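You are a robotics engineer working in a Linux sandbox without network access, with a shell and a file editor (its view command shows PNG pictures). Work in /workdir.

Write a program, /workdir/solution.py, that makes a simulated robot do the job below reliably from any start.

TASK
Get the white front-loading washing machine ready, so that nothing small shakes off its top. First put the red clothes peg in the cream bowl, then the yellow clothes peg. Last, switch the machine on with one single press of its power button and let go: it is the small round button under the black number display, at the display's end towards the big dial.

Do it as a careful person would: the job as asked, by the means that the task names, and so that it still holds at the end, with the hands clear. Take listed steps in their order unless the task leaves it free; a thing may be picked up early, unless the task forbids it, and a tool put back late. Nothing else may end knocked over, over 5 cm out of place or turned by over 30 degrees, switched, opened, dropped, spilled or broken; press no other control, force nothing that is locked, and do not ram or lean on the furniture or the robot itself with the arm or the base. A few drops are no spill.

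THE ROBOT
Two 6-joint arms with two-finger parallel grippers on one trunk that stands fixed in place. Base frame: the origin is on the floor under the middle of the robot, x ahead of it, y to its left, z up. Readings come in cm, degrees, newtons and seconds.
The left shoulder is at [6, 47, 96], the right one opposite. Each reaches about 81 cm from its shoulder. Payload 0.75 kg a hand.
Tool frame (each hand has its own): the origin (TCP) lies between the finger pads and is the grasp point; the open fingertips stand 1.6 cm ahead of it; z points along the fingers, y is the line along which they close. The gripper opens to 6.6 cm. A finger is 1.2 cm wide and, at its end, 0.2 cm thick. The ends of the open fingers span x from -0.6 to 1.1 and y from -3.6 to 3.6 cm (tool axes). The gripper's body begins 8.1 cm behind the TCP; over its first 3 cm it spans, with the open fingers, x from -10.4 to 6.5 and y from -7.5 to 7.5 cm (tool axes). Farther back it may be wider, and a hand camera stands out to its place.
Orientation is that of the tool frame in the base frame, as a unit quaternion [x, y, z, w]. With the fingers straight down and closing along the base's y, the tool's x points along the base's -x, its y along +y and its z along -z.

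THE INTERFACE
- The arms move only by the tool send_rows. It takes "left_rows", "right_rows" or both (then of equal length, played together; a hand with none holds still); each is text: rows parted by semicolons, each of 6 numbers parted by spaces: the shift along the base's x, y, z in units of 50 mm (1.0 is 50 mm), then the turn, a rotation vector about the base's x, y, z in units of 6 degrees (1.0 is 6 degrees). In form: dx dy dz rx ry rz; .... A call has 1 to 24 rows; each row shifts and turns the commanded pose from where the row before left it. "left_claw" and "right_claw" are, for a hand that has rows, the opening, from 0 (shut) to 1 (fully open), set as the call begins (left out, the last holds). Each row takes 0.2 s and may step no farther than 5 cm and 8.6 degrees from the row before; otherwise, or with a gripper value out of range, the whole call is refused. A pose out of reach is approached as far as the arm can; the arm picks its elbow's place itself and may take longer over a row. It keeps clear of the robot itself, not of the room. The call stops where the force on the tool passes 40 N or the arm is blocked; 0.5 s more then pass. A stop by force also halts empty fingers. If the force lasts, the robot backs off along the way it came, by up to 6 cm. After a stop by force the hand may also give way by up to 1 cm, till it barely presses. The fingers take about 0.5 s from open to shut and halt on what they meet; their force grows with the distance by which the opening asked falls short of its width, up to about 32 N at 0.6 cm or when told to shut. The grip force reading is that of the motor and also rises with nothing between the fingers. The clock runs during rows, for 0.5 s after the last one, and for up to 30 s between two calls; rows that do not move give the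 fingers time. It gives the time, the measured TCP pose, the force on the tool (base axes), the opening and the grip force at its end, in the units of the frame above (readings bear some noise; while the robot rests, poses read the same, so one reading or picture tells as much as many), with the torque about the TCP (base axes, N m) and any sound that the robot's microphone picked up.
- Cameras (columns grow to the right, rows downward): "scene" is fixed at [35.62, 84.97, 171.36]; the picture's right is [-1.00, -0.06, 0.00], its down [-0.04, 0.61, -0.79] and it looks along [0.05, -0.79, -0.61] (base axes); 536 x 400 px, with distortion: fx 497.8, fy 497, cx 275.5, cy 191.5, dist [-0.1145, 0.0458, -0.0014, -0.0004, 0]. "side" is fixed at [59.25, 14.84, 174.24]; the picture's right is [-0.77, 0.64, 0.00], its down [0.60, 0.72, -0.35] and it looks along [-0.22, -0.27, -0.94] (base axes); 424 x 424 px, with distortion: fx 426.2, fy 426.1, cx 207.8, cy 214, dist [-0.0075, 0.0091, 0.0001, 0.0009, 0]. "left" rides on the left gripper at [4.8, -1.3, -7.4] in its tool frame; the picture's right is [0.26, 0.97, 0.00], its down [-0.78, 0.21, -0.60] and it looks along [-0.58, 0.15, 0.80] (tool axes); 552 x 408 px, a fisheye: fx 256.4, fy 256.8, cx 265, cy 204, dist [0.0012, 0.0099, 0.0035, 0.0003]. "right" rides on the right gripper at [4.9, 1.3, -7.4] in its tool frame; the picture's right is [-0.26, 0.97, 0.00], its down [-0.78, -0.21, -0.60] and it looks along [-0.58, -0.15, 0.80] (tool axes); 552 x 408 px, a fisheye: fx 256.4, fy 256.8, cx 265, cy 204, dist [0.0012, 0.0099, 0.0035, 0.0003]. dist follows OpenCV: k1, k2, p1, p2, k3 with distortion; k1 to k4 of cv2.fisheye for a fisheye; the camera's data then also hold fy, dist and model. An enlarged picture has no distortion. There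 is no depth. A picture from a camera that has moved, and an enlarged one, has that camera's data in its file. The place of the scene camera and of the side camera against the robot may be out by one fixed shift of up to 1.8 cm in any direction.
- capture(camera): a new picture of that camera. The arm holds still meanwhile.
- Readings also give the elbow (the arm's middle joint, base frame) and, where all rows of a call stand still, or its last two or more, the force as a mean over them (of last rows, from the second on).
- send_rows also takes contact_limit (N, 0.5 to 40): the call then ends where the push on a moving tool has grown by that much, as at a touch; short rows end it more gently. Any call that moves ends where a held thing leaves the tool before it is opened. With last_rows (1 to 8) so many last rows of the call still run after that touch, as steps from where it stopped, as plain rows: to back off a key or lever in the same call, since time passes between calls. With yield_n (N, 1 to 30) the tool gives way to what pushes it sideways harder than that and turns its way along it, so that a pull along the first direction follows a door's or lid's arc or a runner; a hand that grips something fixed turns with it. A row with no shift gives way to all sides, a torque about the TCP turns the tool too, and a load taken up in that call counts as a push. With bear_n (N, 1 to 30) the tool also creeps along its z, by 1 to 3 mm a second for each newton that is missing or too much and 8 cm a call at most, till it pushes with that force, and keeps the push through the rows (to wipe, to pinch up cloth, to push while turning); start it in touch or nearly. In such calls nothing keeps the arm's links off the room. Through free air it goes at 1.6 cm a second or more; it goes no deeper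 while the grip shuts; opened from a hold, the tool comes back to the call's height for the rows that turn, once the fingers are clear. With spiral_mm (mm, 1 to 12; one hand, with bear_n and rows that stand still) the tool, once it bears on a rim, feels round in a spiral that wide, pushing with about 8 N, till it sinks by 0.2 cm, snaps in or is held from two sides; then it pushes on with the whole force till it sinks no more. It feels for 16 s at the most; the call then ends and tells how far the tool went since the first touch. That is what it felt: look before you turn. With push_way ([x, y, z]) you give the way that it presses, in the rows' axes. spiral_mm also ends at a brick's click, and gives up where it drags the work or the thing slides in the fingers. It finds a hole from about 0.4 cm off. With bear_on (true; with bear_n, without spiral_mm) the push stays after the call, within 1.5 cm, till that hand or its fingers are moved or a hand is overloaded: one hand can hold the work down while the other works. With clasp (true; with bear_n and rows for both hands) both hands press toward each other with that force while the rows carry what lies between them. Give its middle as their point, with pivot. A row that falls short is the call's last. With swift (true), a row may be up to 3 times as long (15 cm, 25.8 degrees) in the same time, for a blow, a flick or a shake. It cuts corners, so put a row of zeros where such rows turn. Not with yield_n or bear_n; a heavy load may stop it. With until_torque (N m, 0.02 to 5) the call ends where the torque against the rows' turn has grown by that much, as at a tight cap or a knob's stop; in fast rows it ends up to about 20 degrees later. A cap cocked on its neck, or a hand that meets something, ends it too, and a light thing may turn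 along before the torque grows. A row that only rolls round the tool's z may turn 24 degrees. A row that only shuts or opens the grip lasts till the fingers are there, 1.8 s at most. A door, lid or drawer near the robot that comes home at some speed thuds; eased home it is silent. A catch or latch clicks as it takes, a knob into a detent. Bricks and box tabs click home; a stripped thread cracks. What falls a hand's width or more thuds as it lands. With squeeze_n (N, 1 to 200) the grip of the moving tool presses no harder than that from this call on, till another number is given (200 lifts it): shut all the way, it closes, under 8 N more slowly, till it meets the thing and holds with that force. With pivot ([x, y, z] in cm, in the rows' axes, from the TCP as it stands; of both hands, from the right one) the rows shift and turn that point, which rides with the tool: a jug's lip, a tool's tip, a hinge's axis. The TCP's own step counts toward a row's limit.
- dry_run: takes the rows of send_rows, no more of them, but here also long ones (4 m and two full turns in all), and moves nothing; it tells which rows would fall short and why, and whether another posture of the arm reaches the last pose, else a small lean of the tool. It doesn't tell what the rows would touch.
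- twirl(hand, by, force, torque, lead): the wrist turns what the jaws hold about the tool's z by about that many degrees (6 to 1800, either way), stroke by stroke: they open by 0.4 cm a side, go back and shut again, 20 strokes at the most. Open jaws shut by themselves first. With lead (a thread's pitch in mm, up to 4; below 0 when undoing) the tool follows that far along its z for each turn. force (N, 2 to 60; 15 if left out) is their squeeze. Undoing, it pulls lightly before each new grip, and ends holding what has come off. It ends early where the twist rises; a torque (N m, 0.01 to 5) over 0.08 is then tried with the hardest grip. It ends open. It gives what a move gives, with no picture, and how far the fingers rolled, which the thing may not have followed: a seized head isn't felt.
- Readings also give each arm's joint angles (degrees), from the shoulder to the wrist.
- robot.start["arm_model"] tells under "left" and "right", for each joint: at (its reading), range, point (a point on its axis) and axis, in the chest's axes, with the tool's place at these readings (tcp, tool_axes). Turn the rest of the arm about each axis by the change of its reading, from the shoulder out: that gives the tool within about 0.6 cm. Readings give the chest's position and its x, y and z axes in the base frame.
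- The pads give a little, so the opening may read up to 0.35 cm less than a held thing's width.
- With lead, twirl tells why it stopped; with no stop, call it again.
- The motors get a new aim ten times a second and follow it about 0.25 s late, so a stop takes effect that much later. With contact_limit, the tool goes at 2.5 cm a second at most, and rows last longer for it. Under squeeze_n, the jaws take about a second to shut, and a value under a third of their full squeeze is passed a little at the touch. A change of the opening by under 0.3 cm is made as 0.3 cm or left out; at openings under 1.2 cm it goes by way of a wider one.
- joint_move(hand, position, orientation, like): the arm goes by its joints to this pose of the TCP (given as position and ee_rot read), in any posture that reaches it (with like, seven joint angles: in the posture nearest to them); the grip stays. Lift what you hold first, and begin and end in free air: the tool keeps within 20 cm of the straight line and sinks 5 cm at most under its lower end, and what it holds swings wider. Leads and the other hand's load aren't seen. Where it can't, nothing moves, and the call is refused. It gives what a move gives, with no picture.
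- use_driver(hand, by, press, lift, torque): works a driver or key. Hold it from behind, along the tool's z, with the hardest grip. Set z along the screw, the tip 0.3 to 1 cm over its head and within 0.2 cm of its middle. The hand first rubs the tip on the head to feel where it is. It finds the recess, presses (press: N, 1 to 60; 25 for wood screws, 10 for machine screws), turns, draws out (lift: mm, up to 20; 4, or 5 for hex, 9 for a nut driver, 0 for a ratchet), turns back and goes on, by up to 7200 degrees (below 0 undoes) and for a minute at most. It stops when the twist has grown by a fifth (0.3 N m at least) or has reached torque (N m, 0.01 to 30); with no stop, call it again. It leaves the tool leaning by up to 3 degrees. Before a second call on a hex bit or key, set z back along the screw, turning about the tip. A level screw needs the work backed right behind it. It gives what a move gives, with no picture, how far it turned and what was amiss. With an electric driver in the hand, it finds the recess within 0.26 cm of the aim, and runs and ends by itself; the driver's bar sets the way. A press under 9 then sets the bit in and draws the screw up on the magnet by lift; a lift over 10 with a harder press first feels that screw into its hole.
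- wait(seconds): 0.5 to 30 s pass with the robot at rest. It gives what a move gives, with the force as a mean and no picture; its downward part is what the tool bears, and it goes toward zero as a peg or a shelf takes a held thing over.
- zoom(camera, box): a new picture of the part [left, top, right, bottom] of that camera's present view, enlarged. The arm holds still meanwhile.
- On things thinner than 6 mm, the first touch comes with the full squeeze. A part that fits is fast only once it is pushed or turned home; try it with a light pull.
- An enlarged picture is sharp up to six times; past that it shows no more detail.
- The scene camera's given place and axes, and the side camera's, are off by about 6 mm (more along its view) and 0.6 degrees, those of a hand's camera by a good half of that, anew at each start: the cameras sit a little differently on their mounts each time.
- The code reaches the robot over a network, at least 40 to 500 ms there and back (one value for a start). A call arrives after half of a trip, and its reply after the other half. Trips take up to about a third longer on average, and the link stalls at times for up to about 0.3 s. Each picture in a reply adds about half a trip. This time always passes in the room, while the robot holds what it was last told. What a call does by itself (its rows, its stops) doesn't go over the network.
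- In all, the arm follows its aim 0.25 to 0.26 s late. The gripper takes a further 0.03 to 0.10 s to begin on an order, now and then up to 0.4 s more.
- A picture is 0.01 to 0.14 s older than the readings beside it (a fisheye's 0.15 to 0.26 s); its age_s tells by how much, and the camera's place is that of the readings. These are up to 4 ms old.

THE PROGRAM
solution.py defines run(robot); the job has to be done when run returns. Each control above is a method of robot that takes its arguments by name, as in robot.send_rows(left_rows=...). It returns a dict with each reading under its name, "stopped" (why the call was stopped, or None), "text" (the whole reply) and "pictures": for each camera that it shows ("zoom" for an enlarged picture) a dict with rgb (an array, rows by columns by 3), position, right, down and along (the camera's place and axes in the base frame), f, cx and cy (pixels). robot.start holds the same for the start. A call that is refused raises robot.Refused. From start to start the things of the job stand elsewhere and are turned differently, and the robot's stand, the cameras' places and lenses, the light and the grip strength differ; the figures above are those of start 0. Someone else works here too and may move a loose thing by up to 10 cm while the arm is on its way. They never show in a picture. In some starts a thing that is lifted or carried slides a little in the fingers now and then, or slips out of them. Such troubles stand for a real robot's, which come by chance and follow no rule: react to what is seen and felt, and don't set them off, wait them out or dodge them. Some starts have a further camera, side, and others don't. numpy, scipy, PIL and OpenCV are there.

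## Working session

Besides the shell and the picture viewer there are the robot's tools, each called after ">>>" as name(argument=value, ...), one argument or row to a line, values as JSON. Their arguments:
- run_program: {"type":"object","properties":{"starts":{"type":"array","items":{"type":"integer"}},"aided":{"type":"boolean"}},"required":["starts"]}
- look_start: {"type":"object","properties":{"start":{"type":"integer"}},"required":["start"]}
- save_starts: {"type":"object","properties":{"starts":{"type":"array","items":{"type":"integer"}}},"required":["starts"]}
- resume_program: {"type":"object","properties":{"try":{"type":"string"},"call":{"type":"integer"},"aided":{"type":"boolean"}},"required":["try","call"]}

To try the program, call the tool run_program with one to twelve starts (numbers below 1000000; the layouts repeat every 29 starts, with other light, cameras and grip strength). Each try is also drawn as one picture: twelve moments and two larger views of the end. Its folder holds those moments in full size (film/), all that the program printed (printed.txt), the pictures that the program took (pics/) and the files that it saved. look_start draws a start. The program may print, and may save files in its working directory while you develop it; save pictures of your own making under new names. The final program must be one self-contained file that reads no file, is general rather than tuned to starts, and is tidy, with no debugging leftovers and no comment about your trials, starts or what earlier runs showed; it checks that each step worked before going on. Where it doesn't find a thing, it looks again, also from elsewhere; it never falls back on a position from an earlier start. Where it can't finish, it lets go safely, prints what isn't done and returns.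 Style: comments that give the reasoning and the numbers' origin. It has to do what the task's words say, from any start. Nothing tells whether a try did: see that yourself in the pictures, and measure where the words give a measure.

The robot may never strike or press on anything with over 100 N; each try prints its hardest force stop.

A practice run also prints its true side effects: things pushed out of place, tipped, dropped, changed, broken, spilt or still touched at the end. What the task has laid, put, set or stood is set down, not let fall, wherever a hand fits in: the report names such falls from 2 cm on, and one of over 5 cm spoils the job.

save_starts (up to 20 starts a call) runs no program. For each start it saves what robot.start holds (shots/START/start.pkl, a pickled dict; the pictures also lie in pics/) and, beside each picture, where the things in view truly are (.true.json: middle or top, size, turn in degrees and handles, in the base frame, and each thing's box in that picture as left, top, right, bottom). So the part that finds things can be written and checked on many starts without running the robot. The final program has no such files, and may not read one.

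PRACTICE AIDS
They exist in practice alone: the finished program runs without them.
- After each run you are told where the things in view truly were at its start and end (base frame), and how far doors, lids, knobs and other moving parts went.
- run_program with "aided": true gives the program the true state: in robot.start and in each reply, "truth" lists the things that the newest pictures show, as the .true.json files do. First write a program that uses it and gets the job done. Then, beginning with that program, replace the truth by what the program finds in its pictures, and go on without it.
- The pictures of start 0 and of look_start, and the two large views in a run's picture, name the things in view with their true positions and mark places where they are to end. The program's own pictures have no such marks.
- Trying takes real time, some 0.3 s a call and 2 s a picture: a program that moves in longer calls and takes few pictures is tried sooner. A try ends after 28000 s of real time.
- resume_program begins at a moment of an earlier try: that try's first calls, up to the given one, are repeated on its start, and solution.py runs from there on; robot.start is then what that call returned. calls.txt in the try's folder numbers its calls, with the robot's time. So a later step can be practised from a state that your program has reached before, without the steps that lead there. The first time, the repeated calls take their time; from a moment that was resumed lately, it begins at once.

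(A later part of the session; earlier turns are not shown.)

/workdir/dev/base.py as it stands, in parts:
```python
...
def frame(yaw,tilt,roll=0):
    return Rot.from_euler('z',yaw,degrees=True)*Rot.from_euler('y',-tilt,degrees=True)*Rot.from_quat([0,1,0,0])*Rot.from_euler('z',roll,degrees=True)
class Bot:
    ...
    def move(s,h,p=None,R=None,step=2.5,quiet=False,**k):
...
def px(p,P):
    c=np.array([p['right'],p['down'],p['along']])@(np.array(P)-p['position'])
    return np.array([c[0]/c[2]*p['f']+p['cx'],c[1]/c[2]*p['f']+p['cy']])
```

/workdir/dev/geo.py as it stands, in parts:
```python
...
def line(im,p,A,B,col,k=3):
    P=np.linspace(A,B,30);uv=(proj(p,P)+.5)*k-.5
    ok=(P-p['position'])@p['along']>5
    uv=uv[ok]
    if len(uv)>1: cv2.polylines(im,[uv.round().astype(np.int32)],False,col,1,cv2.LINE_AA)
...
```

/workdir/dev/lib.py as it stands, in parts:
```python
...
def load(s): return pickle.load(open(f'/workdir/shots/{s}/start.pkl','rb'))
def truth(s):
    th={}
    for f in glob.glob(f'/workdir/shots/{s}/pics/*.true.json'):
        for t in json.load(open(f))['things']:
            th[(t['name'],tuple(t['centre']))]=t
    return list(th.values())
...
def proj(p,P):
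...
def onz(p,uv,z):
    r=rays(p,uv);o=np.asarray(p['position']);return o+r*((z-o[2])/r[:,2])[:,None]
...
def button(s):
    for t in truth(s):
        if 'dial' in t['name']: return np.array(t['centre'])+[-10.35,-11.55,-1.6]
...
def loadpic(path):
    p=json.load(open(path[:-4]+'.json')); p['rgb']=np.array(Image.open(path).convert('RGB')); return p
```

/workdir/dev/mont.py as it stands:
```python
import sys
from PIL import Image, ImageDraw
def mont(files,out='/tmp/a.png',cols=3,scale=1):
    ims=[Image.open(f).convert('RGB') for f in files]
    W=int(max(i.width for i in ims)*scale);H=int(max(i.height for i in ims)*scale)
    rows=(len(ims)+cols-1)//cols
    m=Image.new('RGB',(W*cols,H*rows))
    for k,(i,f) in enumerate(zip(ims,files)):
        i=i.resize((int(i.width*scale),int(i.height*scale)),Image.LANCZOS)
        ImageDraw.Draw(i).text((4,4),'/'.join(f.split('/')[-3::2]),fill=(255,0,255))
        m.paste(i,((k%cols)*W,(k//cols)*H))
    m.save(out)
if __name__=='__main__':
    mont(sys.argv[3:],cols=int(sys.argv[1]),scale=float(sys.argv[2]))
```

View /tmp/a.png

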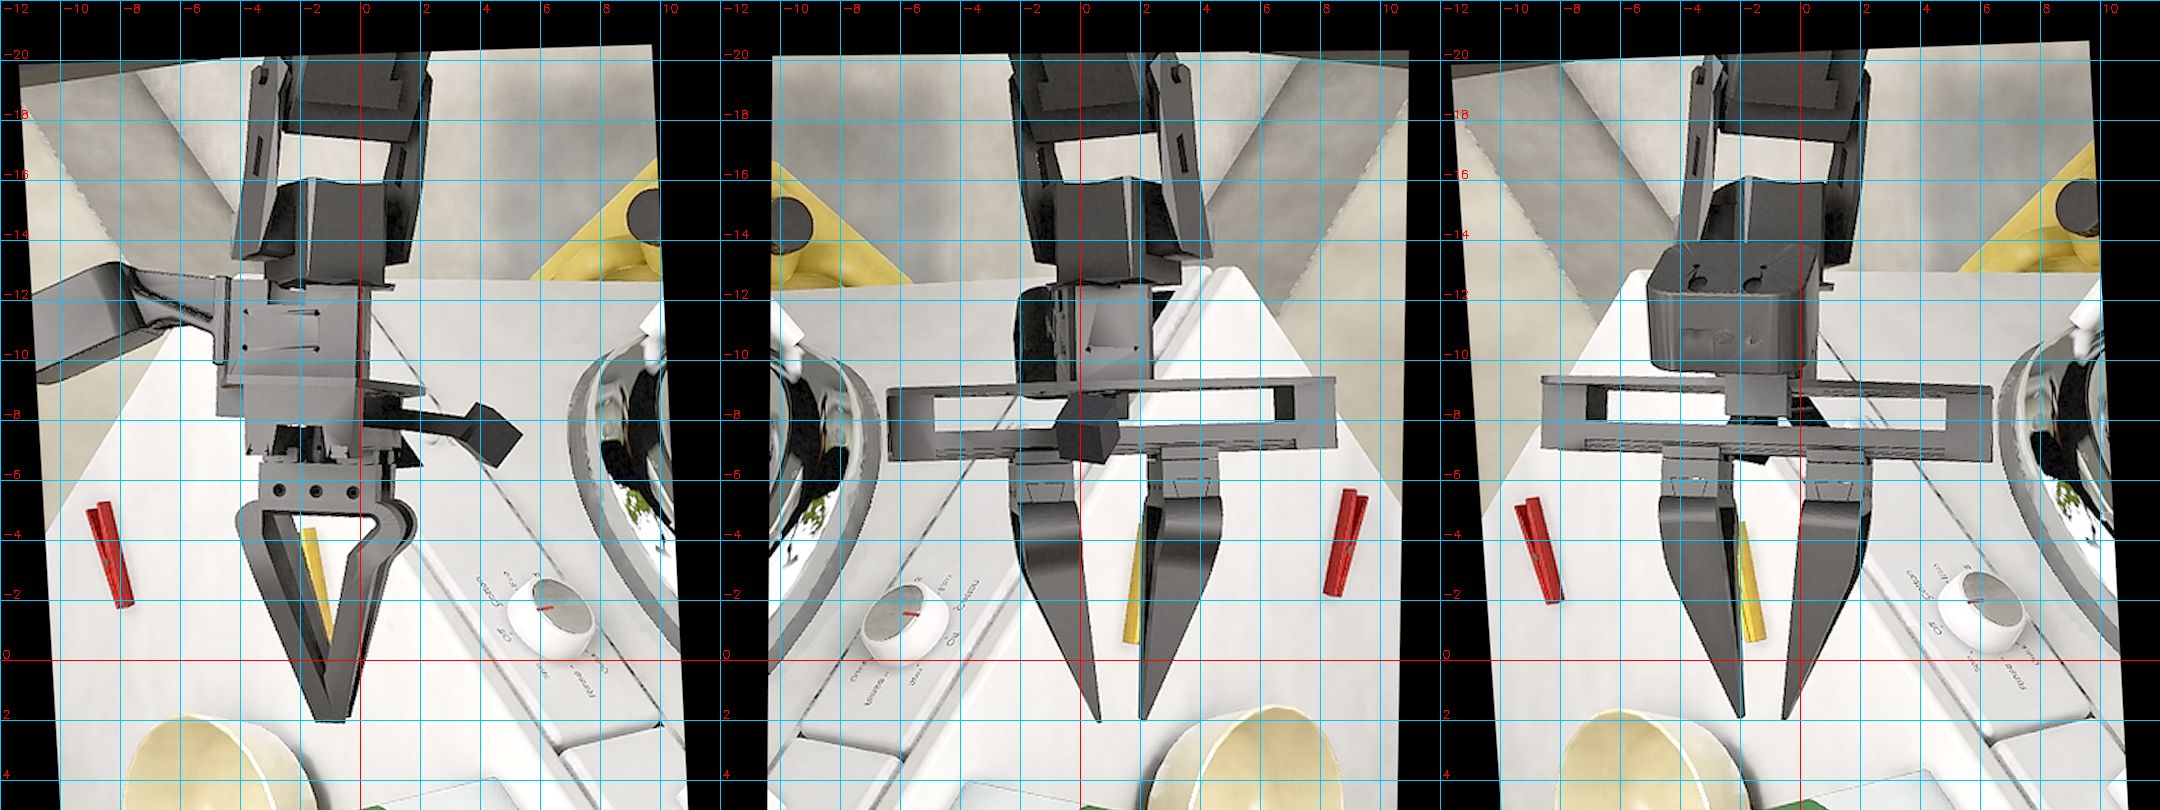

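```bash
cd /workdir/dev; cat > reach.py <<'E'
from lib import *
S=np.array([6,-47.]);SL=np.array([6,47.])
for s in range(29):
    T=truth(s)
    pegs=sorted([t for t in T if t['name']=='clothes peg'],key=lambda t:t['centre'][1])
    bowl=[t for t in T if 'bowl' in t['name']][0];B=np.array(bowl['centre'][:2])
    box=[t for t in T if 'powder' in t['name']]
    o=f'{s:2d} bowlR {np.linalg.norm(B-S):.1f}'
    for t in pegs:
        P=np.array(t['centre'][:2]);d=P-S;R=np.linalg.norm(d);az=np.degrees(np.arctan2(d[1],d[0]))
        D=(t['yaw']-az+90)%180-90
        best=None
        for sk in range(0,91,5):
            dd=max(abs(D)-sk,0)
            for th in range(0,56,5):
                w=np.hypot(R-21.3*np.sin(np.radians(th))*np.cos(np.radians(dd)),21.3*np.sin(np.radians(th))*np.sin(np.radians(dd)))
                if np.hypot(w,85.3+21.3*np.cos(np.radians(th))-96)<59.5: best=(sk,th);break
            if best:break
        o+=f' | R {R:.1f} D {D:4.0f} skew,tilt {best} tobowl {np.linalg.norm(P-B):.1f} RL {np.linalg.norm(P-SL):.0f}'
    if box: o+=f" box {np.round([(np.array(box[0]['centre'])[:2]-P)@a[:2] for a in (U,V)],1)}"
    print(o)
E
python3 reach.py; python3 - <<'E'
import sys;sys.path.insert(0,'/workdir/dev')
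from lib import *
from scipy.spatial.transform import Rotation as Rot
for s in range(0,8):
    d=load(s)
    for h in('left','right'):
        p=d['pictures'][h];R=Rot.from_quat(d[h+'_ee_rot'])
        print(s,h,np.round(R.inv().apply(p['position']-np.array(d[h+'_position'])),2),np.round(R.inv().apply(p['along']),3),np.round(R.inv().apply(p['right']),3),p['f'],p['cx'],p['cy'],p['rgb'].shape)
E
```

```text
 0 bowlR 71.1 | R 50.3 D   -3 skew,tilt (0, 0) tobowl 21.8 RL 85 | R 61.8 D  -25 skew,tilt (0, 10) tobowl 15.0 RL 70 box [-0.8 25.2]
 1 bowlR 75.7 | R 55.5 D  -64 skew,tilt (0, 0) tobowl 21.0 RL 93 | R 67.6 D   15 skew,tilt (0, 30) tobowl 18.1 RL 88
 2 bowlR 73.4 | R 50.6 D  -69 skew,tilt (0, 0) tobowl 23.2 RL 88 | R 69.0 D   -6 skew,tilt (0, 30) tobowl 13.8 RL 77
 3 bowlR 73.6 | R 51.0 D  -25 skew,tilt (0, 0) tobowl 23.7 RL 85 | R 64.5 D  -65 skew,tilt (0, 50) tobowl 21.9 RL 76
 4 bowlR 67.6 | R 51.1 D    9 skew,tilt (0, 0) tobowl 17.0 RL 83 | R 66.9 D    8 skew,tilt (0, 25) tobowl 10.6 RL 70 box [-1.4 19.7]
 5 bowlR 71.3 | R 49.5 D   23 skew,tilt (0, 0) tobowl 21.8 RL 89 | R 71.5 D  -16 skew,tilt (0, 40) tobowl 13.1 RL 83
 6 bowlR 72.5 | R 53.9 D   13 skew,tilt (0, 0) tobowl 19.8 RL 70 | R 63.2 D  -42 skew,tilt (0, 20) tobowl 18.7 RL 61 box [ 0.9 24. ]
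 7 bowlR 65.4 | R 49.7 D  -78 skew,tilt (0, 0) tobowl 15.6 RL 89 | R 59.2 D   24 skew,tilt (0, 5) tobowl 12.3 RL 81
 8 bowlR 71.2 | R 50.7 D   23 skew,tilt (0, 0) tobowl 20.7 RL 85 | R 60.8 D  -80 skew,tilt (5, 30) tobowl 16.4 RL 72
 9 bowlR 72.4 | R 54.2 D   -3 skew,tilt (0, 0) tobowl 18.7 RL 88 | R 68.9 D   13 skew,tilt (0, 30) tobowl 14.2 RL 74
10 bowlR 72.9 | R 53.5 D  -78 skew,tilt (0, 0) tobowl 20.0 RL 82 | R 64.1 D   68 skew,tilt (5, 40) tobowl 18.1 RL 74
11 bowlR 70.6 | R 55.0 D  -87 skew,tilt (0, 0) tobowl 18.4 RL 84 | R 67.1 D   73 skew,tilt (20, 45) tobowl 14.3 RL 62 box [-0.1 20. ]
12 bowlR 72.2 | R 49.7 D  -53 skew,tilt (0, 0) tobowl 22.8 RL 88 | R 74.9 D   14 skew,tilt (0, 50) tobowl 21.6 RL 70
13 bowlR 70.3 | R 51.6 D    7 skew,tilt (0, 0) tobowl 19.4 RL 80 | R 70.5 D    2 skew,tilt (0, 35) tobowl 16.0 RL 73
14 bowlR 71.3 | R 46.1 D   76 skew,tilt (0, 0) tobowl 25.9 RL 84 | R 50.9 D   87 skew,tilt (0, 0) tobowl 23.3 RL 80
15 bowlR 74.6 | R 54.7 D   29 skew,tilt (0, 0) tobowl 19.9 RL 87 | R 67.2 D  -55 skew,tilt (0, 55) tobowl 15.6 RL 78
16 bowlR 68.0 | R 45.3 D   67 skew,tilt (0, 0) tobowl 23.1 RL 84 | R 67.8 D    6 skew,tilt (0, 30) tobowl 16.1 RL 78
17 bowlR 75.0 | R 56.3 D   41 skew,tilt (0, 0) tobowl 21.5 RL 80 | R 64.3 D   40 skew,tilt (0, 25) tobowl 19.4 RL 76
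18 bowlR 73.5 | R 54.2 D   81 skew,tilt (0, 0) tobowl 20.6 RL 89 | R 63.7 D  -63 skew,tilt (0, 40) tobowl 17.8 RL 85
19 bowlR 68.3 | R 45.8 D   15 skew,tilt (0, 0) tobowl 22.6 RL 80 | R 72.7 D   14 skew,tilt (0, 45) tobowl 13.7 RL 67 box [ 0.1 14.4]
20 bowlR 72.3 | R 52.8 D   53 skew,tilt (0, 0) tobowl 19.7 RL 82 | R 73.2 D   -2 skew,tilt (0, 45) tobowl 14.0 RL 69
21 bowlR 65.8 | R 49.9 D   84 skew,tilt (0, 0) tobowl 17.0 RL 88 | R 68.2 D  -34 skew,tilt (0, 35) tobowl 13.7 RL 73 box [-3.7 13.4]
22 bowlR 74.1 | R 55.5 D    9 skew,tilt (0, 0) tobowl 18.6 RL 80 | R 72.2 D  -69 skew,tilt (35, 50) tobowl 16.0 RL 69
23 bowlR 70.7 | R 47.3 D  -39 skew,tilt (0, 0) tobowl 24.5 RL 85 | R 64.2 D    4 skew,tilt (0, 20) tobowl 21.1 RL 78
24 bowlR 75.0 | R 51.0 D  -10 skew,tilt (0, 0) tobowl 24.1 RL 88 | R 65.5 D  -34 skew,tilt (0, 25) tobowl 17.8 RL 80
25 bowlR 72.9 | R 55.0 D    4 skew,tilt (0, 0) tobowl 18.6 RL 70 | R 71.9 D  -61 skew,tilt (25, 55) tobowl 15.9 RL 61 box [ 1.3 20.4]
26 bowlR 70.6 | R 47.4 D  -59 skew,tilt (0, 0) tobowl 24.7 RL 82 | R 68.3 D  -43 skew,tilt (0, 40) tobowl 22.1 RL 74
27 bowlR 67.5 | R 45.6 D   -8 skew,tilt (0, 0) tobowl 21.9 RL 87 | R 56.3 D  -30 skew,tilt (0, 0) tobowl 16.2 RL 77 box [-2.4 23.6]
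28 bowlR 63.4 | R 44.9 D   20 skew,tilt (0, 0) tobowl 19.2 RL 72 | R 55.2 D  -18 skew,tilt (0, 0) tobowl 14.1 RL 65 box [-2.1 31.8]
0 left [ 4.86 -1.32 -7.35] [-0.576  0.153  0.803] [ 0.255  0.967 -0.001] 256.4 265.0 204.0 (408, 552, 3)
0 right [ 4.87  1.36 -7.39] [-0.576 -0.152  0.803] [-0.257  0.966 -0.002] 256.4 265.0 204.0 (408, 552, 3)
1 left [ 4.81 -1.25 -7.31] [-0.577  0.152  0.802] [ 0.254  0.967 -0.001] 256.4 265.0 204.0 (408, 552, 3)
1 right [ 4.93  1.2  -7.38] [-0.578 -0.153  0.801] [-0.258  0.966 -0.001] 256.4 265.0 204.0 (408, 552, 3)
2 left [ 4.84 -1.29 -7.35] [-0.578  0.152  0.802] [0.256 0.967 0.002] 256.4 265.0 204.0 (408, 552, 3)
2 right [ 4.9   1.23 -7.38] [-0.576 -0.154  0.803] [-0.256  0.967  0.001] 256.4 265.0 204.0 (408, 552, 3)
3 left [ 4.85 -1.34 -7.32] [-0.576  0.155  0.803] [ 0.256  0.967 -0.003] 256.4 265.0 204.0 (408, 552, 3)
3 right [ 4.95  1.36 -7.36] [-0.579 -0.154  0.801] [-0.257  0.966 -0.   ] 256.4 265.0 204.0 (408, 552, 3)
4 left [ 4.85 -1.34 -7.31] [-0.578  0.153  0.802] [ 0.254  0.967 -0.001] 256.4 265.0 204.0 (408, 552, 3)
4 right [ 4.94  1.33 -7.35] [-0.579 -0.153  0.801] [-0.257  0.967 -0.001] 256.4 265.0 204.0 (408, 552, 3)
5 left [ 4.94 -1.28 -7.32] [-0.577  0.153  0.802] [0.257 0.966 0.001] 256.4 265.0 204.0 (408, 552, 3)
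5 right [ 4.76  1.37 -7.4 ] [-0.577 -0.153  0.803] [-0.256  0.967  0.001] 256.4 265.0 204.0 (408, 552, 3)
6 left [ 4.74 -1.3  -7.12] [-0.578  0.152  0.802] [0.255 0.967 0.001] 256.4 265.0 204.0 (408, 552, 3)
6 right [ 4.93  1.32 -7.37] [-0.578 -0.155  0.801] [-0.258  0.966  0.001] 256.4 265.0 204.0 (408, 552, 3)
7 left [ 4.82 -1.35 -7.32] [-0.576  0.153  0.803] [ 0.256  0.967 -0.001] 256.4 265.0 204.0 (408, 552, 3)
7 right [ 4.96  1.37 -7.39] [-0.577 -0.155  0.802] [-0.257  0.967  0.002] 256.4 265.0 204.0 (408, 552, 3)
```

```bash
cd /workdir/dev; cat > err0.py <<'E'
from lib import *
from scipy.spatial.transform import Rotation as Rot
for s in range(0,40):
    d=load(s);o=f'{s:2d}'
    for h in('right','left'):
        p=d['pictures'][h]
        T=json.load(open(f'/workdir/shots/{s}/pics/000_{h}.true.json'))['things']
        A=[];B=[]
        for t in T:
            if 'box' in t and (t['name']=='clothes peg' or 'button' in t['name'] or 'dial' in t['name']):
                b=t['box'];uv=[(b[0]+b[2])/2,(b[1]+b[3])/2]
                e=proj(p,t['centre'])[0]-uv
                o+=f" {h[0]}:{t['name'].split()[-1]} {np.round(e).astype(int)}"
    im=d['pictures']['right']['rgb'].astype(float)
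    m=(im[...,0]>1.8*im[...,1])&(im[...,0]>90);m[:120]=0;m[330:]=0
    if m.sum()>30:
        y,x=np.nonzero(m);pg=sorted([t for t in truth(s) if t['name']=='clothes peg'],key=lambda t:t['centre'][1])[0]
        o+=f"  RED {np.round(proj(d['pictures']['right'],pg['centre'])[0]-[np.median(x),np.median(y)]).astype(int)} {np.round(onz(d['pictures']['right'],[np.median(x),np.median(y)],85.5)[0]-pg['centre'],1)}"
    print(o)
E
python3 err0.py
```

```text
 0 r:peg [ 4 -1] r:dial [ 2 -2] l:peg [-13  -5] l:button [-2  0] l:dial [-10   5]  RED [2 1] [-0.3 -0.2  0. ]
 1 r:peg [-4  5] r:peg [-2  2] r:dial [-1  8] l:button [-5  5] l:button [-5  6] l:dial [-4  4]  RED [-1  6] [-1.3  0.4  0. ]
 2 r:peg [-9  6] r:peg [-8  2] r:dial [-11   2] l:peg [10 -7] l:button [ 5 -6] l:button [ 1 -4] l:dial [  9 -10]  RED [-10   6] [-0.8  2.   0. ]
 3 r:peg [ 3 -4] r:peg [3 0] r:dial [11  9] l:button [ 9 11] l:button [ 9 12] l:dial [9 8]  RED [ 1 -2] [ 0.3 -0.2  0. ]
 4 r:peg [-3 -1] r:dial [3 7] l:peg [  4 -15] l:button [  9 -10] l:dial [  9 -11] l:button [  8 -10]  RED [-5  1] [0.  0.8 0. ]
 5 r:peg [ -5 -12] r:peg [-10   1] l:button [ 8 11] l:dial [ 6 13]  RED [ -5 -13] [ 3.2 -0.1  0. ]
 6 r:peg [9 9] r:peg [8 1] l:peg [  3 -10] l:button [ 3 -4] l:button [ 2 -4] l:dial [ 6 -2]  RED [10  6] [-1.5 -1.2  0. ]
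 7 r:peg [-8 16] r:peg [-8 14] r:dial [-13  12] l:button [ 5 16] l:button [ 7 15] l:dial [ 4 17]  RED [-9 15] [-2.9  2.6  0. ]
 8 r:peg [-2  6] r:dial [-4  2] l:peg [-4  8] l:button [ 1 11] l:dial [-2 12] l:button [ 5 10]  RED [0 4] [-0.8  0.1  0. ]
 9 l:peg [-7  0] l:button [-7  0] l:dial [-8 -1] l:button [-8 -1]
10 r:peg [9 7] r:peg [16  3] r:dial [9 3] l:peg [-13  -9] l:button [ 5 -7] l:button [  8 -11] l:dial [ 2 -4]  RED [13  8] [-2.3 -1.6  0. ]
11 r:peg [-20   9] r:dial [-21  13] l:peg [-11  -5] l:button [-5 -8] l:dial [-9 -5]  RED [-22   8] [-0.8  4.1  0. ]
12 r:peg [-4  6] r:dial [-9 -4] l:peg [-7 22] l:peg [-3 13] l:button [-6 11] l:button [-5 11] l:dial [-4 11]  RED [-1  8] [-1.6  0.7  0. ]
13 r:peg [0 6] r:dial [-1 10] l:peg [-13  10] l:button [-13  11] l:button [-10  11] l:dial [-14   9]  RED [0 9] [-1.7  0.3  0. ]
14 r:peg [  8 -11] r:peg [  9 -10] l:button [-8 -4] l:button [-8 -5]  RED [11 -8] [ 1.2 -2.3  0. ]
15 r:peg [  4 -13] r:peg [  1 -16] l:button [16  5] l:button [14  6] l:dial [18  3]  RED [  3 -13] [ 3.7 -1.8  0. ]
16 r:peg [-12   9] r:peg [-11   2] r:dial [-15   7] l:peg [ 4 13] l:button [1 9] l:button [-1 11] l:dial [3 6]  RED [-9 13] [-2.   1.9  0. ]
17 r:peg [6 9] r:peg [ 6 10] r:dial [ 6 15] l:button [-4 -1] l:button [-3 -2] l:dial [-6 -2]  RED [5 8] [-1.9 -0.5  0. ]
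18 r:peg [-6 11] r:peg [-1  3] l:button [-1  3]  RED [-7 10] [-1.7  1.5  0. ]
19 r:peg [-12  -2] l:peg [-1 14] l:peg [-4 -3] l:button [-12  -3] l:dial [-6 -5]  RED [-11   2] [0.  1.7 0. ]
20 r:peg [0 5] r:dial [-1  7] l:peg [1 4] l:button [0 2] l:button [0 1] l:dial [1 2]  RED [-1  4] [-0.9  0.3  0. ]
21 r:peg [-5  2] r:peg [-5 -2] l:peg [-4 -4] l:button [ 0 -5] l:button [ 1 -7] l:dial [-1 -4]  RED [-1  3] [-0.6  0.4  0. ]
22 r:peg [-2  0] r:dial [2 6] l:peg [-6 -8] l:button [ 0 -9] l:button [  2 -12] l:dial [-3 -7]  RED [-2  2] [-0.4  0.4  0. ]
23 r:peg [3 8] r:peg [12  6] r:dial [-6 -4] l:peg [ 0 18] l:button [-2  3] l:button [-3  4] l:dial [1 2]  RED [4 9] [-1.6 -0.2  0. ]
24 r:peg [-6 12] r:peg [-8 12] l:button [ 9 -4] l:dial [12 -8]  RED [-8 13] [-2.7  2.1  0. ]
25 r:peg [-11   5] l:peg [15 -3] l:peg [ 3 -7] l:button [ 8 -8] l:button [ 10 -11] l:dial [ 4 -6]  RED [-10   9] [-1.2  1.9  0. ]
26 r:peg [  5 -10] r:peg [ 4 -4] r:dial [11  5] l:peg [9 7] l:peg [8 9] l:button [12 10] l:button [13  8] l:dial [10 11]  RED [ 6 -8] [ 1.2 -1.4  0. ]
27 r:peg [  3 -15] r:peg [  5 -11] r:dial [ 8 -4] l:peg [-2 15] l:button [-5  1] l:button [-8  1] l:dial [-2  0]  RED [  2 -12] [ 2.3 -0.8  0. ]
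28 r:peg [-2 -4] r:dial [-2 -2] l:peg [-7  0] l:button [-4 -7] l:button [-7 -6] l:dial [ 1 -8]  RED [-1  0] [0.  0.1 0. ]
29 r:peg [5 4] l:peg [-15  -7] l:button [-1  1] l:dial [-12   6]  RED [1 5] [-1.   0.1  0. ]
30 r:peg [-5  3] r:peg [-5  1] l:peg [8 7] l:button [5 3]  RED [-3  5] [-1.1  1.   0. ]
31 r:peg [-7  7] r:peg [-8  2] l:button [ 5 -8] l:button [ 0 -7] l:dial [ 11 -11]  RED [-8  7] [-1.1  1.8  0. ]
32 r:peg [ 2 -4] r:dial [2 5] l:button [6 8] l:button [7 8] l:dial [7 7]  RED [-1 -5] [0.9 0.1 0. ]
33 r:peg [-5  0] r:dial [ 0 10] l:button [  8 -10] l:button [  7 -10] l:dial [ 10 -11]  RED [-5  3] [-0.4  0.8  0. ]
34 r:peg [-8 -7] r:peg [-11   4] l:peg [0 4] l:button [ 5 10] l:button [ 6 10] l:dial [ 5 10]  RED [-8 -9] [2.4 0.7 0. ]
35 r:peg [11  6] l:peg [  6 -10] l:button [ 5 -4] l:button [ 5 -3] l:dial [ 6 -6]  RED [13  5] [-1.5 -2.   0. ]
36 r:peg [-9 16] r:peg [-3 14] r:dial [-19  11] l:button [ 7 15] l:button [ 9 14] l:dial [ 4 14]  RED [-12  15] [-2.3  2.4  0. ]
37 r:peg [4 7] r:peg [ 6 -1] r:button [1 7] l:button [0 6] l:button [3 5] l:dial [-3  8]  RED [5 6] [-1.3 -0.5  0. ]
38 l:peg [-4  0] l:button [-4 -2] l:dial [-4 -1] l:button [-6 -4]
39 l:peg [-14  -5] l:button [ 6 -5] l:dial [-1 -1]
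```

```bash
cd /workdir; cat dev/base.py - > solution.py <<'E'
def run(robot):
    b=Bot(robot); st=robot.start; sc=st['pictures']['scene']
    dial=[t for t in st['truth'] if 'dial' in t['name']][0]
    B=np.array(dial['centre'])+[-10.35,-11.55,-1.6]
    U=np.array([1,-1,0])/2**.5
    c=px(sc,B+[-2,-2,2]); robot.zoom(camera='scene',box=[int(c[0]-50),int(c[1]-45),int(c[0]+50),int(c[1]+45)])
    b.move('right',[30,-32,108])
    R=frame(-45,45); tip=R.apply([0.2,0,1.6])
    def servo(P,n=3):
        b.move('left',P-tip,R)
        for i in range(n):
            r=b.last;e=P-(np.array(r['left_position'])+Rot.from_quat(r['left_ee_rot']).apply([0.2,0,1.6]))
            print('   e',np.round(e,2))
            if np.linalg.norm(e)<.12:break
            b.move('left',b.cmd['left'][0]+e)
    b.move('left',B-U*11+[0,0,20],R)
    servo(B-U*9+[0,0,5],0); robot.capture(camera='left')
    servo(B-U*4); robot.capture(camera='left');robot.zoom(camera='left',box=[130,80,370,260])
    b.move('left',left_claw=0); robot.capture(camera='left')
    servo(B-U*2); robot.capture(camera='left')
    for i in range(14):
        r=b.move('left',b.cmd['left'][0]+U*0.25)
        t=[x for x in r['truth'] if 'power' in x['name']]
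        print('      ',round((np.array(r['left_position'])+Rot.from_quat(r['left_ee_rot']).apply([0.2,0,1.6])-B)@U,2),t and t[0]['now'],[k for k in r if k not in st and 'mean' not in k], r.get('sound'))
    robot.capture(camera='left')
    r=b.move('left',b.cmd['left'][0]-U*7,left_claw=0);print(r['text'][-300:])
    b.move('left',left_claw=1)
    robot.capture(camera='left');robot.zoom(camera='left',box=[130,80,370,260])
E
```

```text
(no output)
```

>>> run_program(
  starts=[4],
  aided=true,
)

```text
start 4: the program ran to its end; ended at 36 s after 35 calls; force stops 3, the hardest at 53 N; side effects: none; picture: runs/005_start4/film.png
truly, at the start (base frame, cm): clothes peg middle [50.9, -22.6, 85.5], turned 38.0 degrees; crumb bowl middle [62.9, -10.5, 88.2], turned 139.0 degrees; clothes peg middle [56.0, -2.5, 85.5], turned 50.0 degrees; washing machine power button middle [35.6, -4.5, 76.0], slid to -0.0 (shut 0.0, open 0.2); clothes peg jaw middle [50.5, -21.9, 85.5], turned to -0.0 degrees (shut 0.0, open 14.0); right laundry drawer middle [47.3, -43.0, 129.6], slid to 0.0 (shut 0.0, open 21.8); washing machine program dial middle [46.0, 7.0, 77.6], turned to 0.0 degrees (shut 0.0, open 315.0); washing machine start button middle [28.2, -11.9, 76.0], slid to -0.0 (shut 0.0, open 0.2); clothes peg jaw middle [55.5, -1.9, 85.5], turned to -0.0 degrees (shut 0.0, open 14.0); washing powder box middle [68.9, 12.4, 97.5], turned -135.0 degrees
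truly, at the end (base frame, cm): clothes peg middle [50.9, -22.6, 85.5], turned 38.0 degrees; crumb bowl middle [62.9, -10.5, 88.2], turned 139.0 degrees; clothes peg middle [56.0, -2.5, 85.5], turned 50.0 degrees; washing machine power button middle [35.6, -4.5, 76.0], slid to -0.0 (shut 0.0, open 0.2); washing machine program dial middle [46.0, 7.0, 77.6], turned to 0.0 degrees (shut 0.0, open 315.0); washing machine start button middle [28.2, -11.9, 76.0], slid to -0.0 (shut 0.0, open 0.2); clothes peg jaw middle [55.5, -1.9, 85.5], turned to -0.0 degrees (shut 0.0, open 14.0); right laundry drawer middle [47.3, -43.0, 129.6], slid to 0.0 (shut 0.0, open 21.8); clothes peg jaw middle [50.5, -21.9, 85.5], turned to -0.0 degrees (shut 0.0, open 14.0); washing machine soap drawer middle [65.2, 13.3, 77.0], slid to 0.0 (shut 0.0, open 20.0); washing machine door middle [46.1, 6.0, 44.2], turned to 0.0 degrees (shut 0.0, open 130.0); washing powder box middle [68.9, 12.4, 97.5], turned -135.0 degrees
truly, parts that move: washing machine power button slides from 0 (shut) to 2 (open) mm: -0 at the start, -0 to -0 on the way, -0 at the end; clothes peg jaw turns from 0 (shut) to 14 (open) degrees: -0 at the start, -0 to -0 on the way, -0 at the end; right laundry drawer slides from 0 (shut) to 218 (open) mm: 0 at the start, 0 to 0 on the way, 0 at the end; washing machine program dial turns from 0 (shut) to 315 (open) degrees: 0 at the start, 0 to 0 on the way, 0 at the end; washing machine start button slides from 0 (shut) to 2 (open) mm: -0 at the start, -0 to -0 on the way, -0 at the end; clothes peg jaw turns from 0 (shut) to 14 (open) degrees: -0 at the start, -0 to -0 on the way, -0 at the end; washing machine soap drawer slides from 0 (shut) to 200 (open) mm: 0 at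 the start, 0 to 0 on the way, 0 at the end; washing machine door turns from 0 (shut) to 130 (open) degrees: 0 at the start, 0 to 0 on the way, 0 at the end
urn about the tool's z of", 'stops so far'] None
 l t 26.0 pos [34.66 -3.   77.19] err [-1.09  1.71  0.28] [0.4 1.1 0.1] F [-17.5, 28.7, 18.0] gap 0.0 0.0 None [64.7, 42.4, 0.0, 96.4, -94.4, 13.3, 109.3]
       -0.83 -0.0 ["left joints allow a turn about the tool's z of", 'stops so far'] None
 l t 27.1 pos [34.65 -3.   77.17] err [-1.27  1.88  0.26] [0.3 0.9 0.3] F [-2.6, 1.4, 4.4] gap 0.0 0.0 stopped in row 1 (left hand): the force on the tool passed its limit at 40 N (the readings are from after the stop); the commanded pose is now the measured one [64.8, 42.4, 0.0, 96.5, -95.1, 13.6, 110.3]
       -0.83 -0.0 ["left joints allow a turn about the tool's z of", 'stops so far', 'stopped in row 1 (left hand)'] None
 l t 28.2 pos [34.64 -2.96 77.15] err [-1.46  2.1   0.24] [0.7 1.1 0.2] F [-5.4, 8.3, 4.4] gap 0.0 0.0 None [64.8, 42.4, 0.0, 96.4, -93.2, 13.4, 108.1]
       -0.88 -0.0 ["left joints allow a turn about the tool's z of", 'stops so far'] None
 l t 29.2 pos [34.67 -3.   77.18] err [-1.61  2.24  0.27] [0.8 1.4 0.2] F [-10.9, 15.8, 10.1] gap 0.0 0.0 None [64.8, 42.4, 0.0, 96.2, -91.5, 13.3, 106.5]
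       -0.83 -0.0 ["left joints allow a turn about the tool's z of", 'stops so far'] None
 l t 30.1 pos [34.68 -3.05 77.18] err [-1.77  2.37  0.27] [0.8 1.4 0.2] F [-16.2, 25.3, 14.7] gap 0.0 0.1 None [64.7, 42.4, 0.0, 95.9, -89.7, 13.3, 104.7]
       -0.79 -0.0 ["left joints allow a turn about the tool's z of", 'stops so far'] None
 l t 31.3 pos [34.69 -3.07 77.18] err [-1.94  2.52  0.27] [0.7 1.6 0.6] F [-3.2, 0.2, 4.2] gap 0.0 0.2 stopped in row 1 (left hand): the force on the tool passed its limit at 40 N (the readings are from after the stop); the commanded pose is now the measured one [64.7, 42.5, 0.0, 95.8, -89.0, 13.3, 104.4]
       -0.77 -0.0 ["left joints allow a turn about the tool's z of", 'stops so far', 'stopped in row 1 (left hand)'] None
 l t 33.2 pos [29.84  2.16 76.22] err [-1.84  2.8  -0.69] [1.8 2.2 0.4] F [6.8, -12.9, -11.2] gap 0.0 0.0 None [67.9, 36.3, 0.0, 112.4, -118.4, 17.4, 137.4]
.1
right_joint angles: [32.0, -13.9, 0.0, 101.2, -0.2, 93.7, 31.9]
right_elbow: [4.8, -47.79, 126.61]
left joints allow a turn about the tool's z of: [90.0, -40.0]
chest position: [-0.01, -0.0, 96.0]
chest axes: [[1.0, 0.0, 0.0], [0.0, 1.0, 0.0], [0.0, 0.0, 1.0]]
stops so far: 3, the hardest at 53 N
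 l t 34.6 pos [29.75  2.25 76.26] err [-1.93  2.89 -0.65] [1.8 2.1 0.6] F [7.2, -11.0, -11.6] gap 6.61 0.1 None [68.1, 36.2, 0.0, 112.6, -118.4, 17.7, 137.6]
```

```bash
cd /workdir/runs/005_start4; cut -c1-150 printed.txt | head -36; cd ../../dev; P=../runs/005_start4/pics; python3 mont.py 4 0.9 $(ls $P/*.png | grep -v /000_)
```

```text
 r t 2.5 pos [ 30.05 -31.93 108.07] err [0.05 0.07 0.07] [-0.2  0.6 -0. ] F [11.1, 7.9, 7.6] gap 6.61 0.1 None [32.1, -13.4, 0.0, 100.6, 0.0, 94.0, 31
 l t 5.4 pos [27.89  3.46 95.42] err [ 0.02  0.23 -0.58] [ 1.1  1.  -0.2] F [5.3, -14.1, -0.8] gap 6.61 0.0 None [70.1, 7.7, 0.0, 112.4, -42.6, 25.4, 
 l t 7.4 pos [28.23  2.59 83.25] err [-0.36  0.08  0.98] [-1.   0.6 -0.9] F [0.0, -2.5, 4.9] gap 6.61 0.1 None [69.8, 24.2, 0.0, 117.7, -106.2, 16.7, 
 l t 9.2 pos [31.51 -0.23 77.76] err [-0.61  0.79  0.49] [ 0.1  0.6 -0.8] F [-7.1, 10.8, 8.0] gap 6.61 0.0 None [66.9, 37.1, 0.0, 107.2, -115.2, 16.0,
   e [ 0.63 -0.78 -0.48]
 l t 10.1 pos [32.13 -1.15 77.18] err [-0.63  0.66  0.39] [-0.1  0.5 -0.9] F [-7.1, 12.3, 7.2] gap 6.61 0.1 None [66.7, 39.2, 0.0, 104.3, -113.3, 15.5
   e [0.01 0.14 0.1 ]
 l t 11.1 pos [32.3  -1.15 77.17] err [-0.47  0.52  0.28] [-0.1  0.5 -0.9] F [-3.3, 2.8, 4.0] gap 6.61 0.1 None [66.4, 39.2, 0.0, 104.2, -113.6, 15.4,
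   e [-0.16  0.14  0.11]
 l t 12.1 pos [32.3  -1.15 77.16] err [-0.31  0.38  0.16] [ 0.   0.5 -0.7] F [0.6, -2.4, 1.3] gap 6.61 0.1 None [66.4, 39.2, 0.0, 104.2, -113.6, 15.4,
 l t 14.2 pos [32.28 -1.19 77.18] err [-0.33  0.34  0.18] [-0.3  0.5 -0.8] F [1.7, -6.8, -0.1] gap 0.0 24.2 None [66.4, 39.3, 0.0, 104.3, -115.0, 15.4
 l t 15.6 pos [32.94 -1.74 77.64] err [-0.6   0.7   0.37] [-0.2  0.5 -0.9] F [-7.0, 13.0, 7.6] gap 0.0 23.6 None [65.9, 39.4, 0.0, 102.3, -108.9, 14.4
   e [ 0.62 -0.68 -0.36]
 l t 16.6 pos [33.59 -2.4  77.31] err [-0.56  0.72  0.4 ] [-0.3  0.6 -0.9] F [-6.0, 12.3, 8.3] gap 0.0 23.5 None [65.5, 41.0, 0.0, 99.9, -106.2, 13.9,
   e [-0.03 -0.02 -0.03]
 l t 17.9 pos [33.77 -2.56 77.18] err [-0.56  0.73  0.27] [-0.2  0.6 -0.8] F [-7.4, 11.6, 9.0] gap 0.0 23.9 None [65.4, 41.4, 0.0, 99.3, -105.3, 13.8,
       -1.75 -0.0 ["left joints allow a turn about the tool's z of"] None
 l t 18.9 pos [33.93 -2.75 77.2 ] err [-0.58  0.72  0.29] [-0.2  0.6 -0.8] F [-7.1, 12.6, 8.6] gap 0.0 23.9 None [65.3, 41.7, 0.0, 98.6, -104.0, 13.6,
       -1.51 -0.0 ["left joints allow a turn about the tool's z of"] None
 l t 19.9 pos [34.17 -2.95 77.19] err [-0.51  0.7   0.28] [-0.2  0.6 -0.8] F [-6.8, 12.4, 8.9] gap 0.0 23.8 None [65.1, 42.0, 0.0, 97.8, -102.4, 13.4,
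       -1.19 -0.0 ["left joints allow a turn about the tool's z of"] None
 l t 20.9 pos [34.34 -3.12 77.22] err [-0.52  0.7   0.31] [-0.2  0.6 -0.8] F [-8.0, 14.3, 10.1] gap 0.0 24.0 None [65.0, 42.3, 0.0, 97.2, -100.9, 13.2
       -0.95 -0.0 ["left joints allow a turn about the tool's z of"] None
 l t 21.8 pos [34.35 -3.13 77.22] err [-0.69  0.87  0.31] [-0.1  0.7 -0.8] F [-11.5, 17.8, 14.2] gap 0.0 24.0 None [65.0, 42.3, 0.0, 97.1, -100.1, 13.
       -0.94 -0.0 ["left joints allow a turn about the tool's z of"] None
 l t 23.1 pos [34.68 -2.85 77.16] err [-0.53  1.33  0.25] [-0.1  1.2  0.9] F [-6.4, 7.1, 5.6] gap 0.03 1.1 stopped in row 1 (left hand): the force on 
       -0.92 -0.0 ["left joints allow a turn about the tool's z of", 'stops so far', 'stopped in row 1 (left hand)'] None
 l t 24.1 pos [34.63 -2.9  77.14] err [-0.76  1.45  0.23] [ 0.2  0.8 -0.1] F [-4.9, 11.6, 4.9] gap 0.0 0.0 None [64.7, 42.3, 0.0, 96.9, -97.7, 13.4, 1
       -0.91 -0.0 ["left joints allow a turn about the tool's z of", 'stops so far'] None
 l t 25.1 pos [34.64 -2.97 77.18] err [-0.93  1.56  0.27] [ 0.4  1.  -0.1] F [-13.1, 21.8, 13.6] gap 0.0 0.1 None [64.7, 42.3, 0.0, 96.6, -95.6, 13.3,
       -0.86 -0.0 ["left joints allow a turn about the tool's z of", 'stops so far'] None
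 l t 26.0 pos [34.66 -3.   77.19] err [-1.09  1.71  0.28] [0.4 1.1 0.1] F [-17.5, 28.7, 18.0] gap 0.0 0.0 None [64.7, 42.4, 0.0, 96.4, -94.4, 13.3, 10
       -0.83 -0.0 ["left joints allow a turn about the tool's z of", 'stops so far'] None
 l t 27.1 pos [34.65 -3.   77.17] err [-1.27  1.88  0.26] [0.3 0.9 0.3] F [-2.6, 1.4, 4.4] gap 0.0 0.0 stopped in row 1 (left hand): the force on the 
       -0.83 -0.0 ["left joints allow a turn about the tool's z of", 'stops so far', 'stopped in row 1 (left hand)'] None
 l t 28.2 pos [34.64 -2.96 77.15] err [-1.46  2.1   0.24] [0.7 1.1 0.2] F [-5.4, 8.3, 4.4] gap 0.0 0.0 None [64.8, 42.4, 0.0, 96.4, -93.2, 13.4, 108.1
```

View /tmp/a.png

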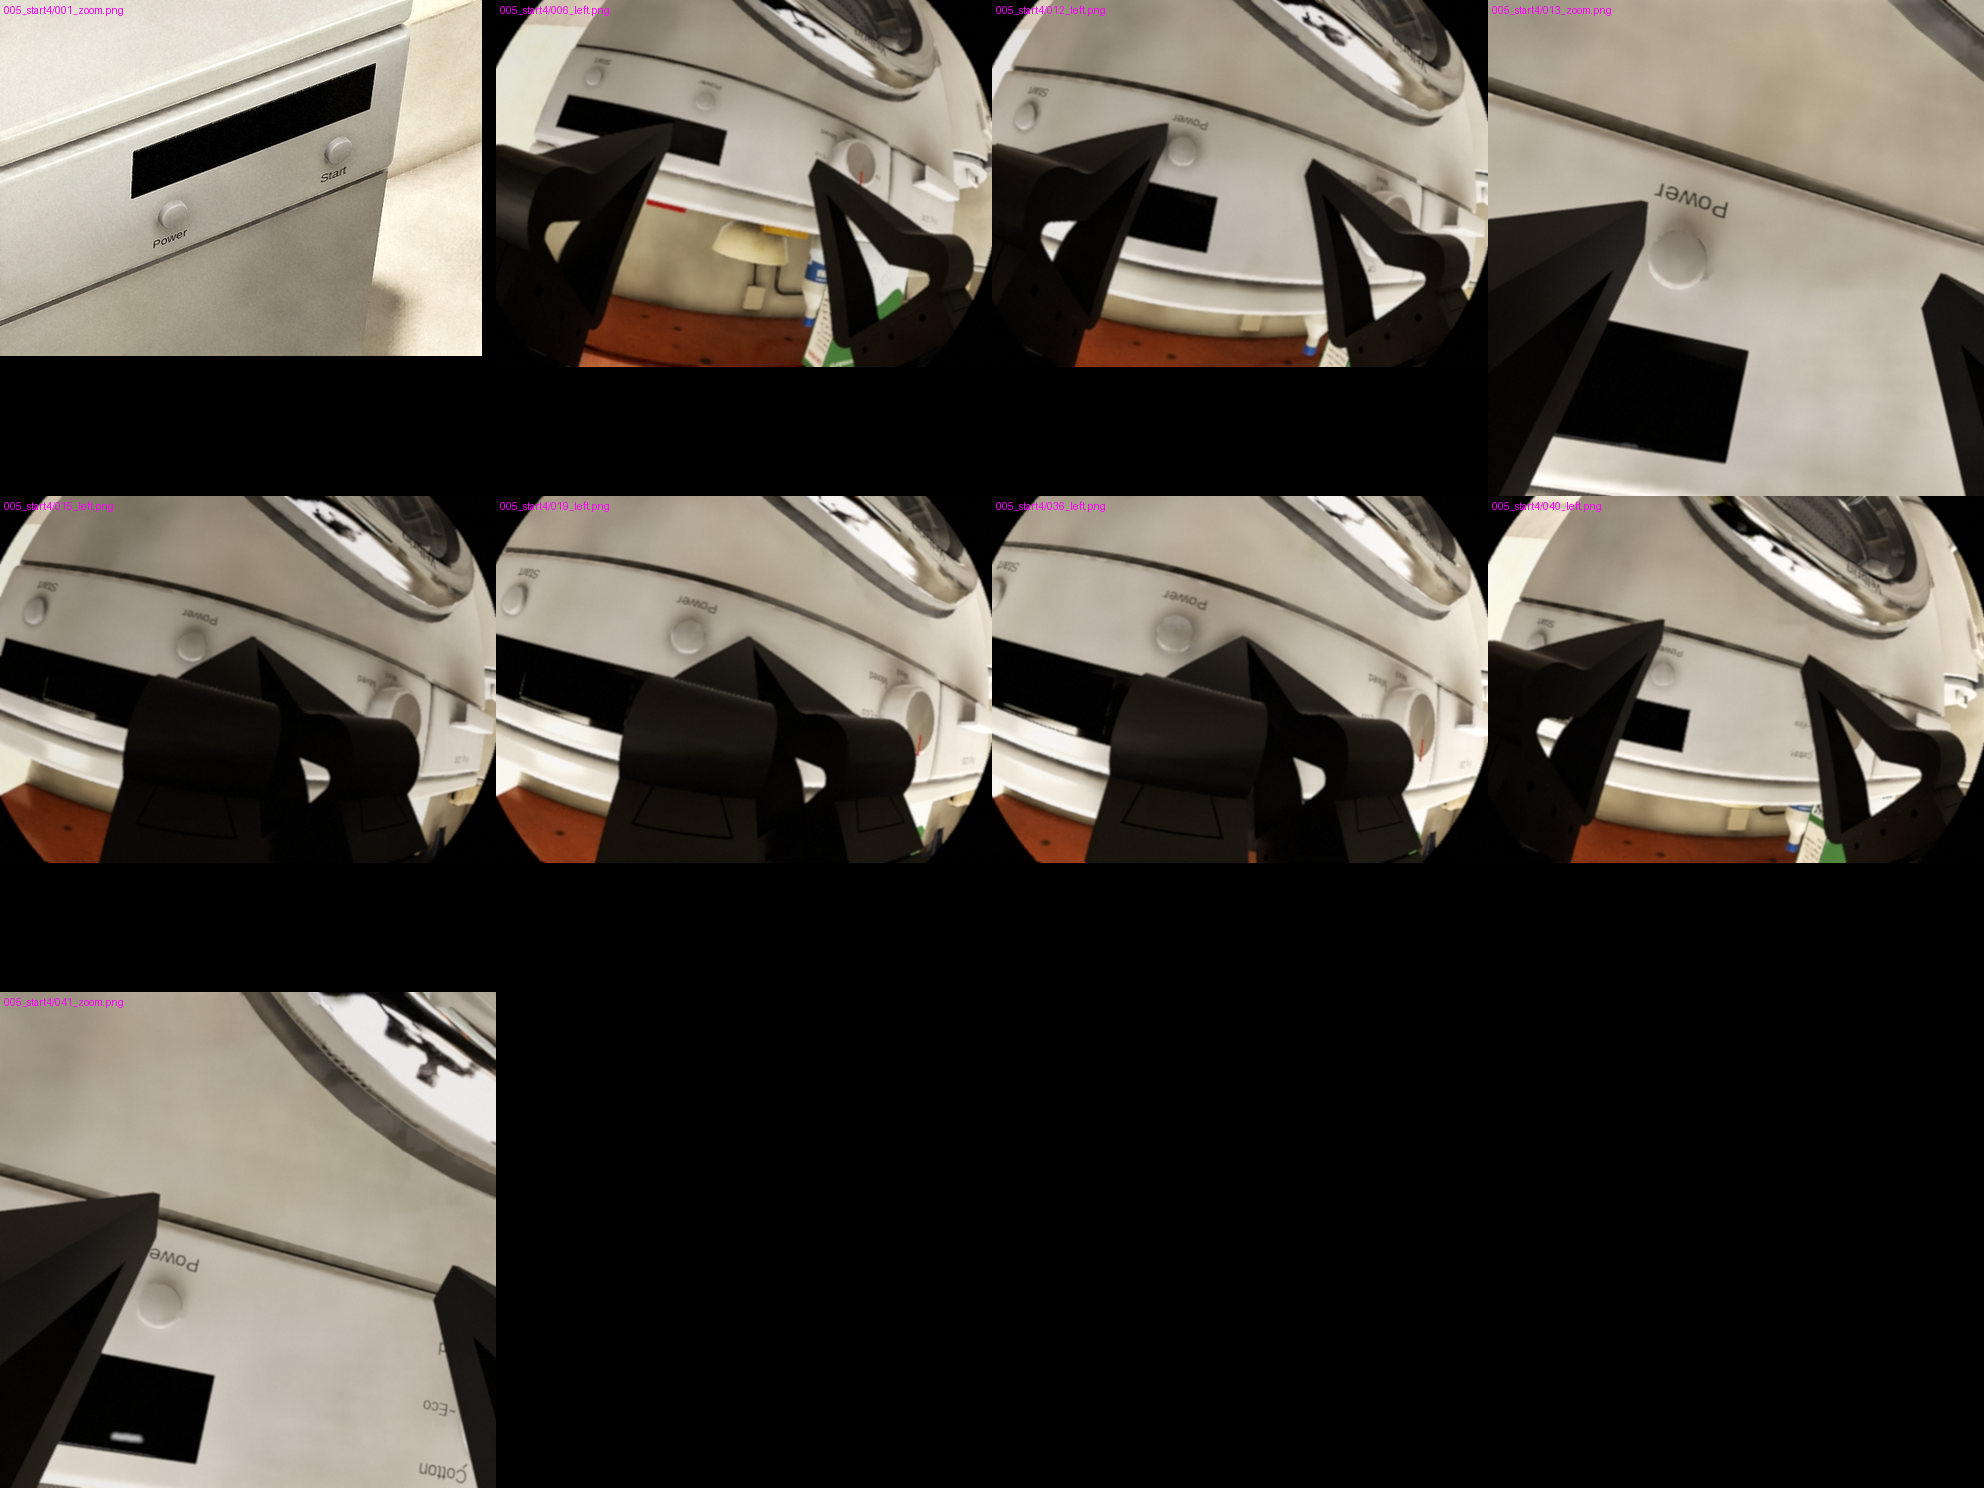

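```bash
cd /workdir/dev
cat > panel0.py <<'E'
from lib import *
p=loadpic('../runs/005_start4/pics/001_zoom.png')
B=button(4);k=40
v,z=np.meshgrid(np.arange(6*k,-17*k,-1)/k,np.arange(10*k,-6*k,-1)/k)
P=B+v.reshape(-1,1)*V+z.reshape(-1,1)*Z+0.2*U
uv=proj(p,P).reshape(*v.shape,2).astype(np.float32)
im=cv2.remap(p['rgb'],uv[...,0],uv[...,1],cv2.INTER_CUBIC)
g=im.mean(2);m=(g<60).astype(np.uint8);n,l,st,c=cv2.connectedComponentsWithStats(m)
for s in st[1:]:
    if s[4]>3000: print(6-s[0]/k,6-(s[0]+s[2])/k,10-s[1]/k,10-(s[1]+s[3])/k)
for g in range(-17,7): cv2.line(im,((6-g)*k,0),((6-g)*k,8),(255,0,0),1);cv2.putText(im,str(g),((6-g)*k+2,18),0,.4,(255,0,0))
for g in range(-6,10): cv2.line(im,(0,(10-g)*k),(8,(10-g)*k),(255,0,0),1);cv2.putText(im,str(g),(10,(10-g)*k),0,.4,(255,0,0))
Image.fromarray(im).save('/tmp/a.png')
E
python3 panel0.py
```

```text
-12.175 -17.0 10.0 8.325
3.55 -11.475000000000001 6.025 2.7249999999999996
```

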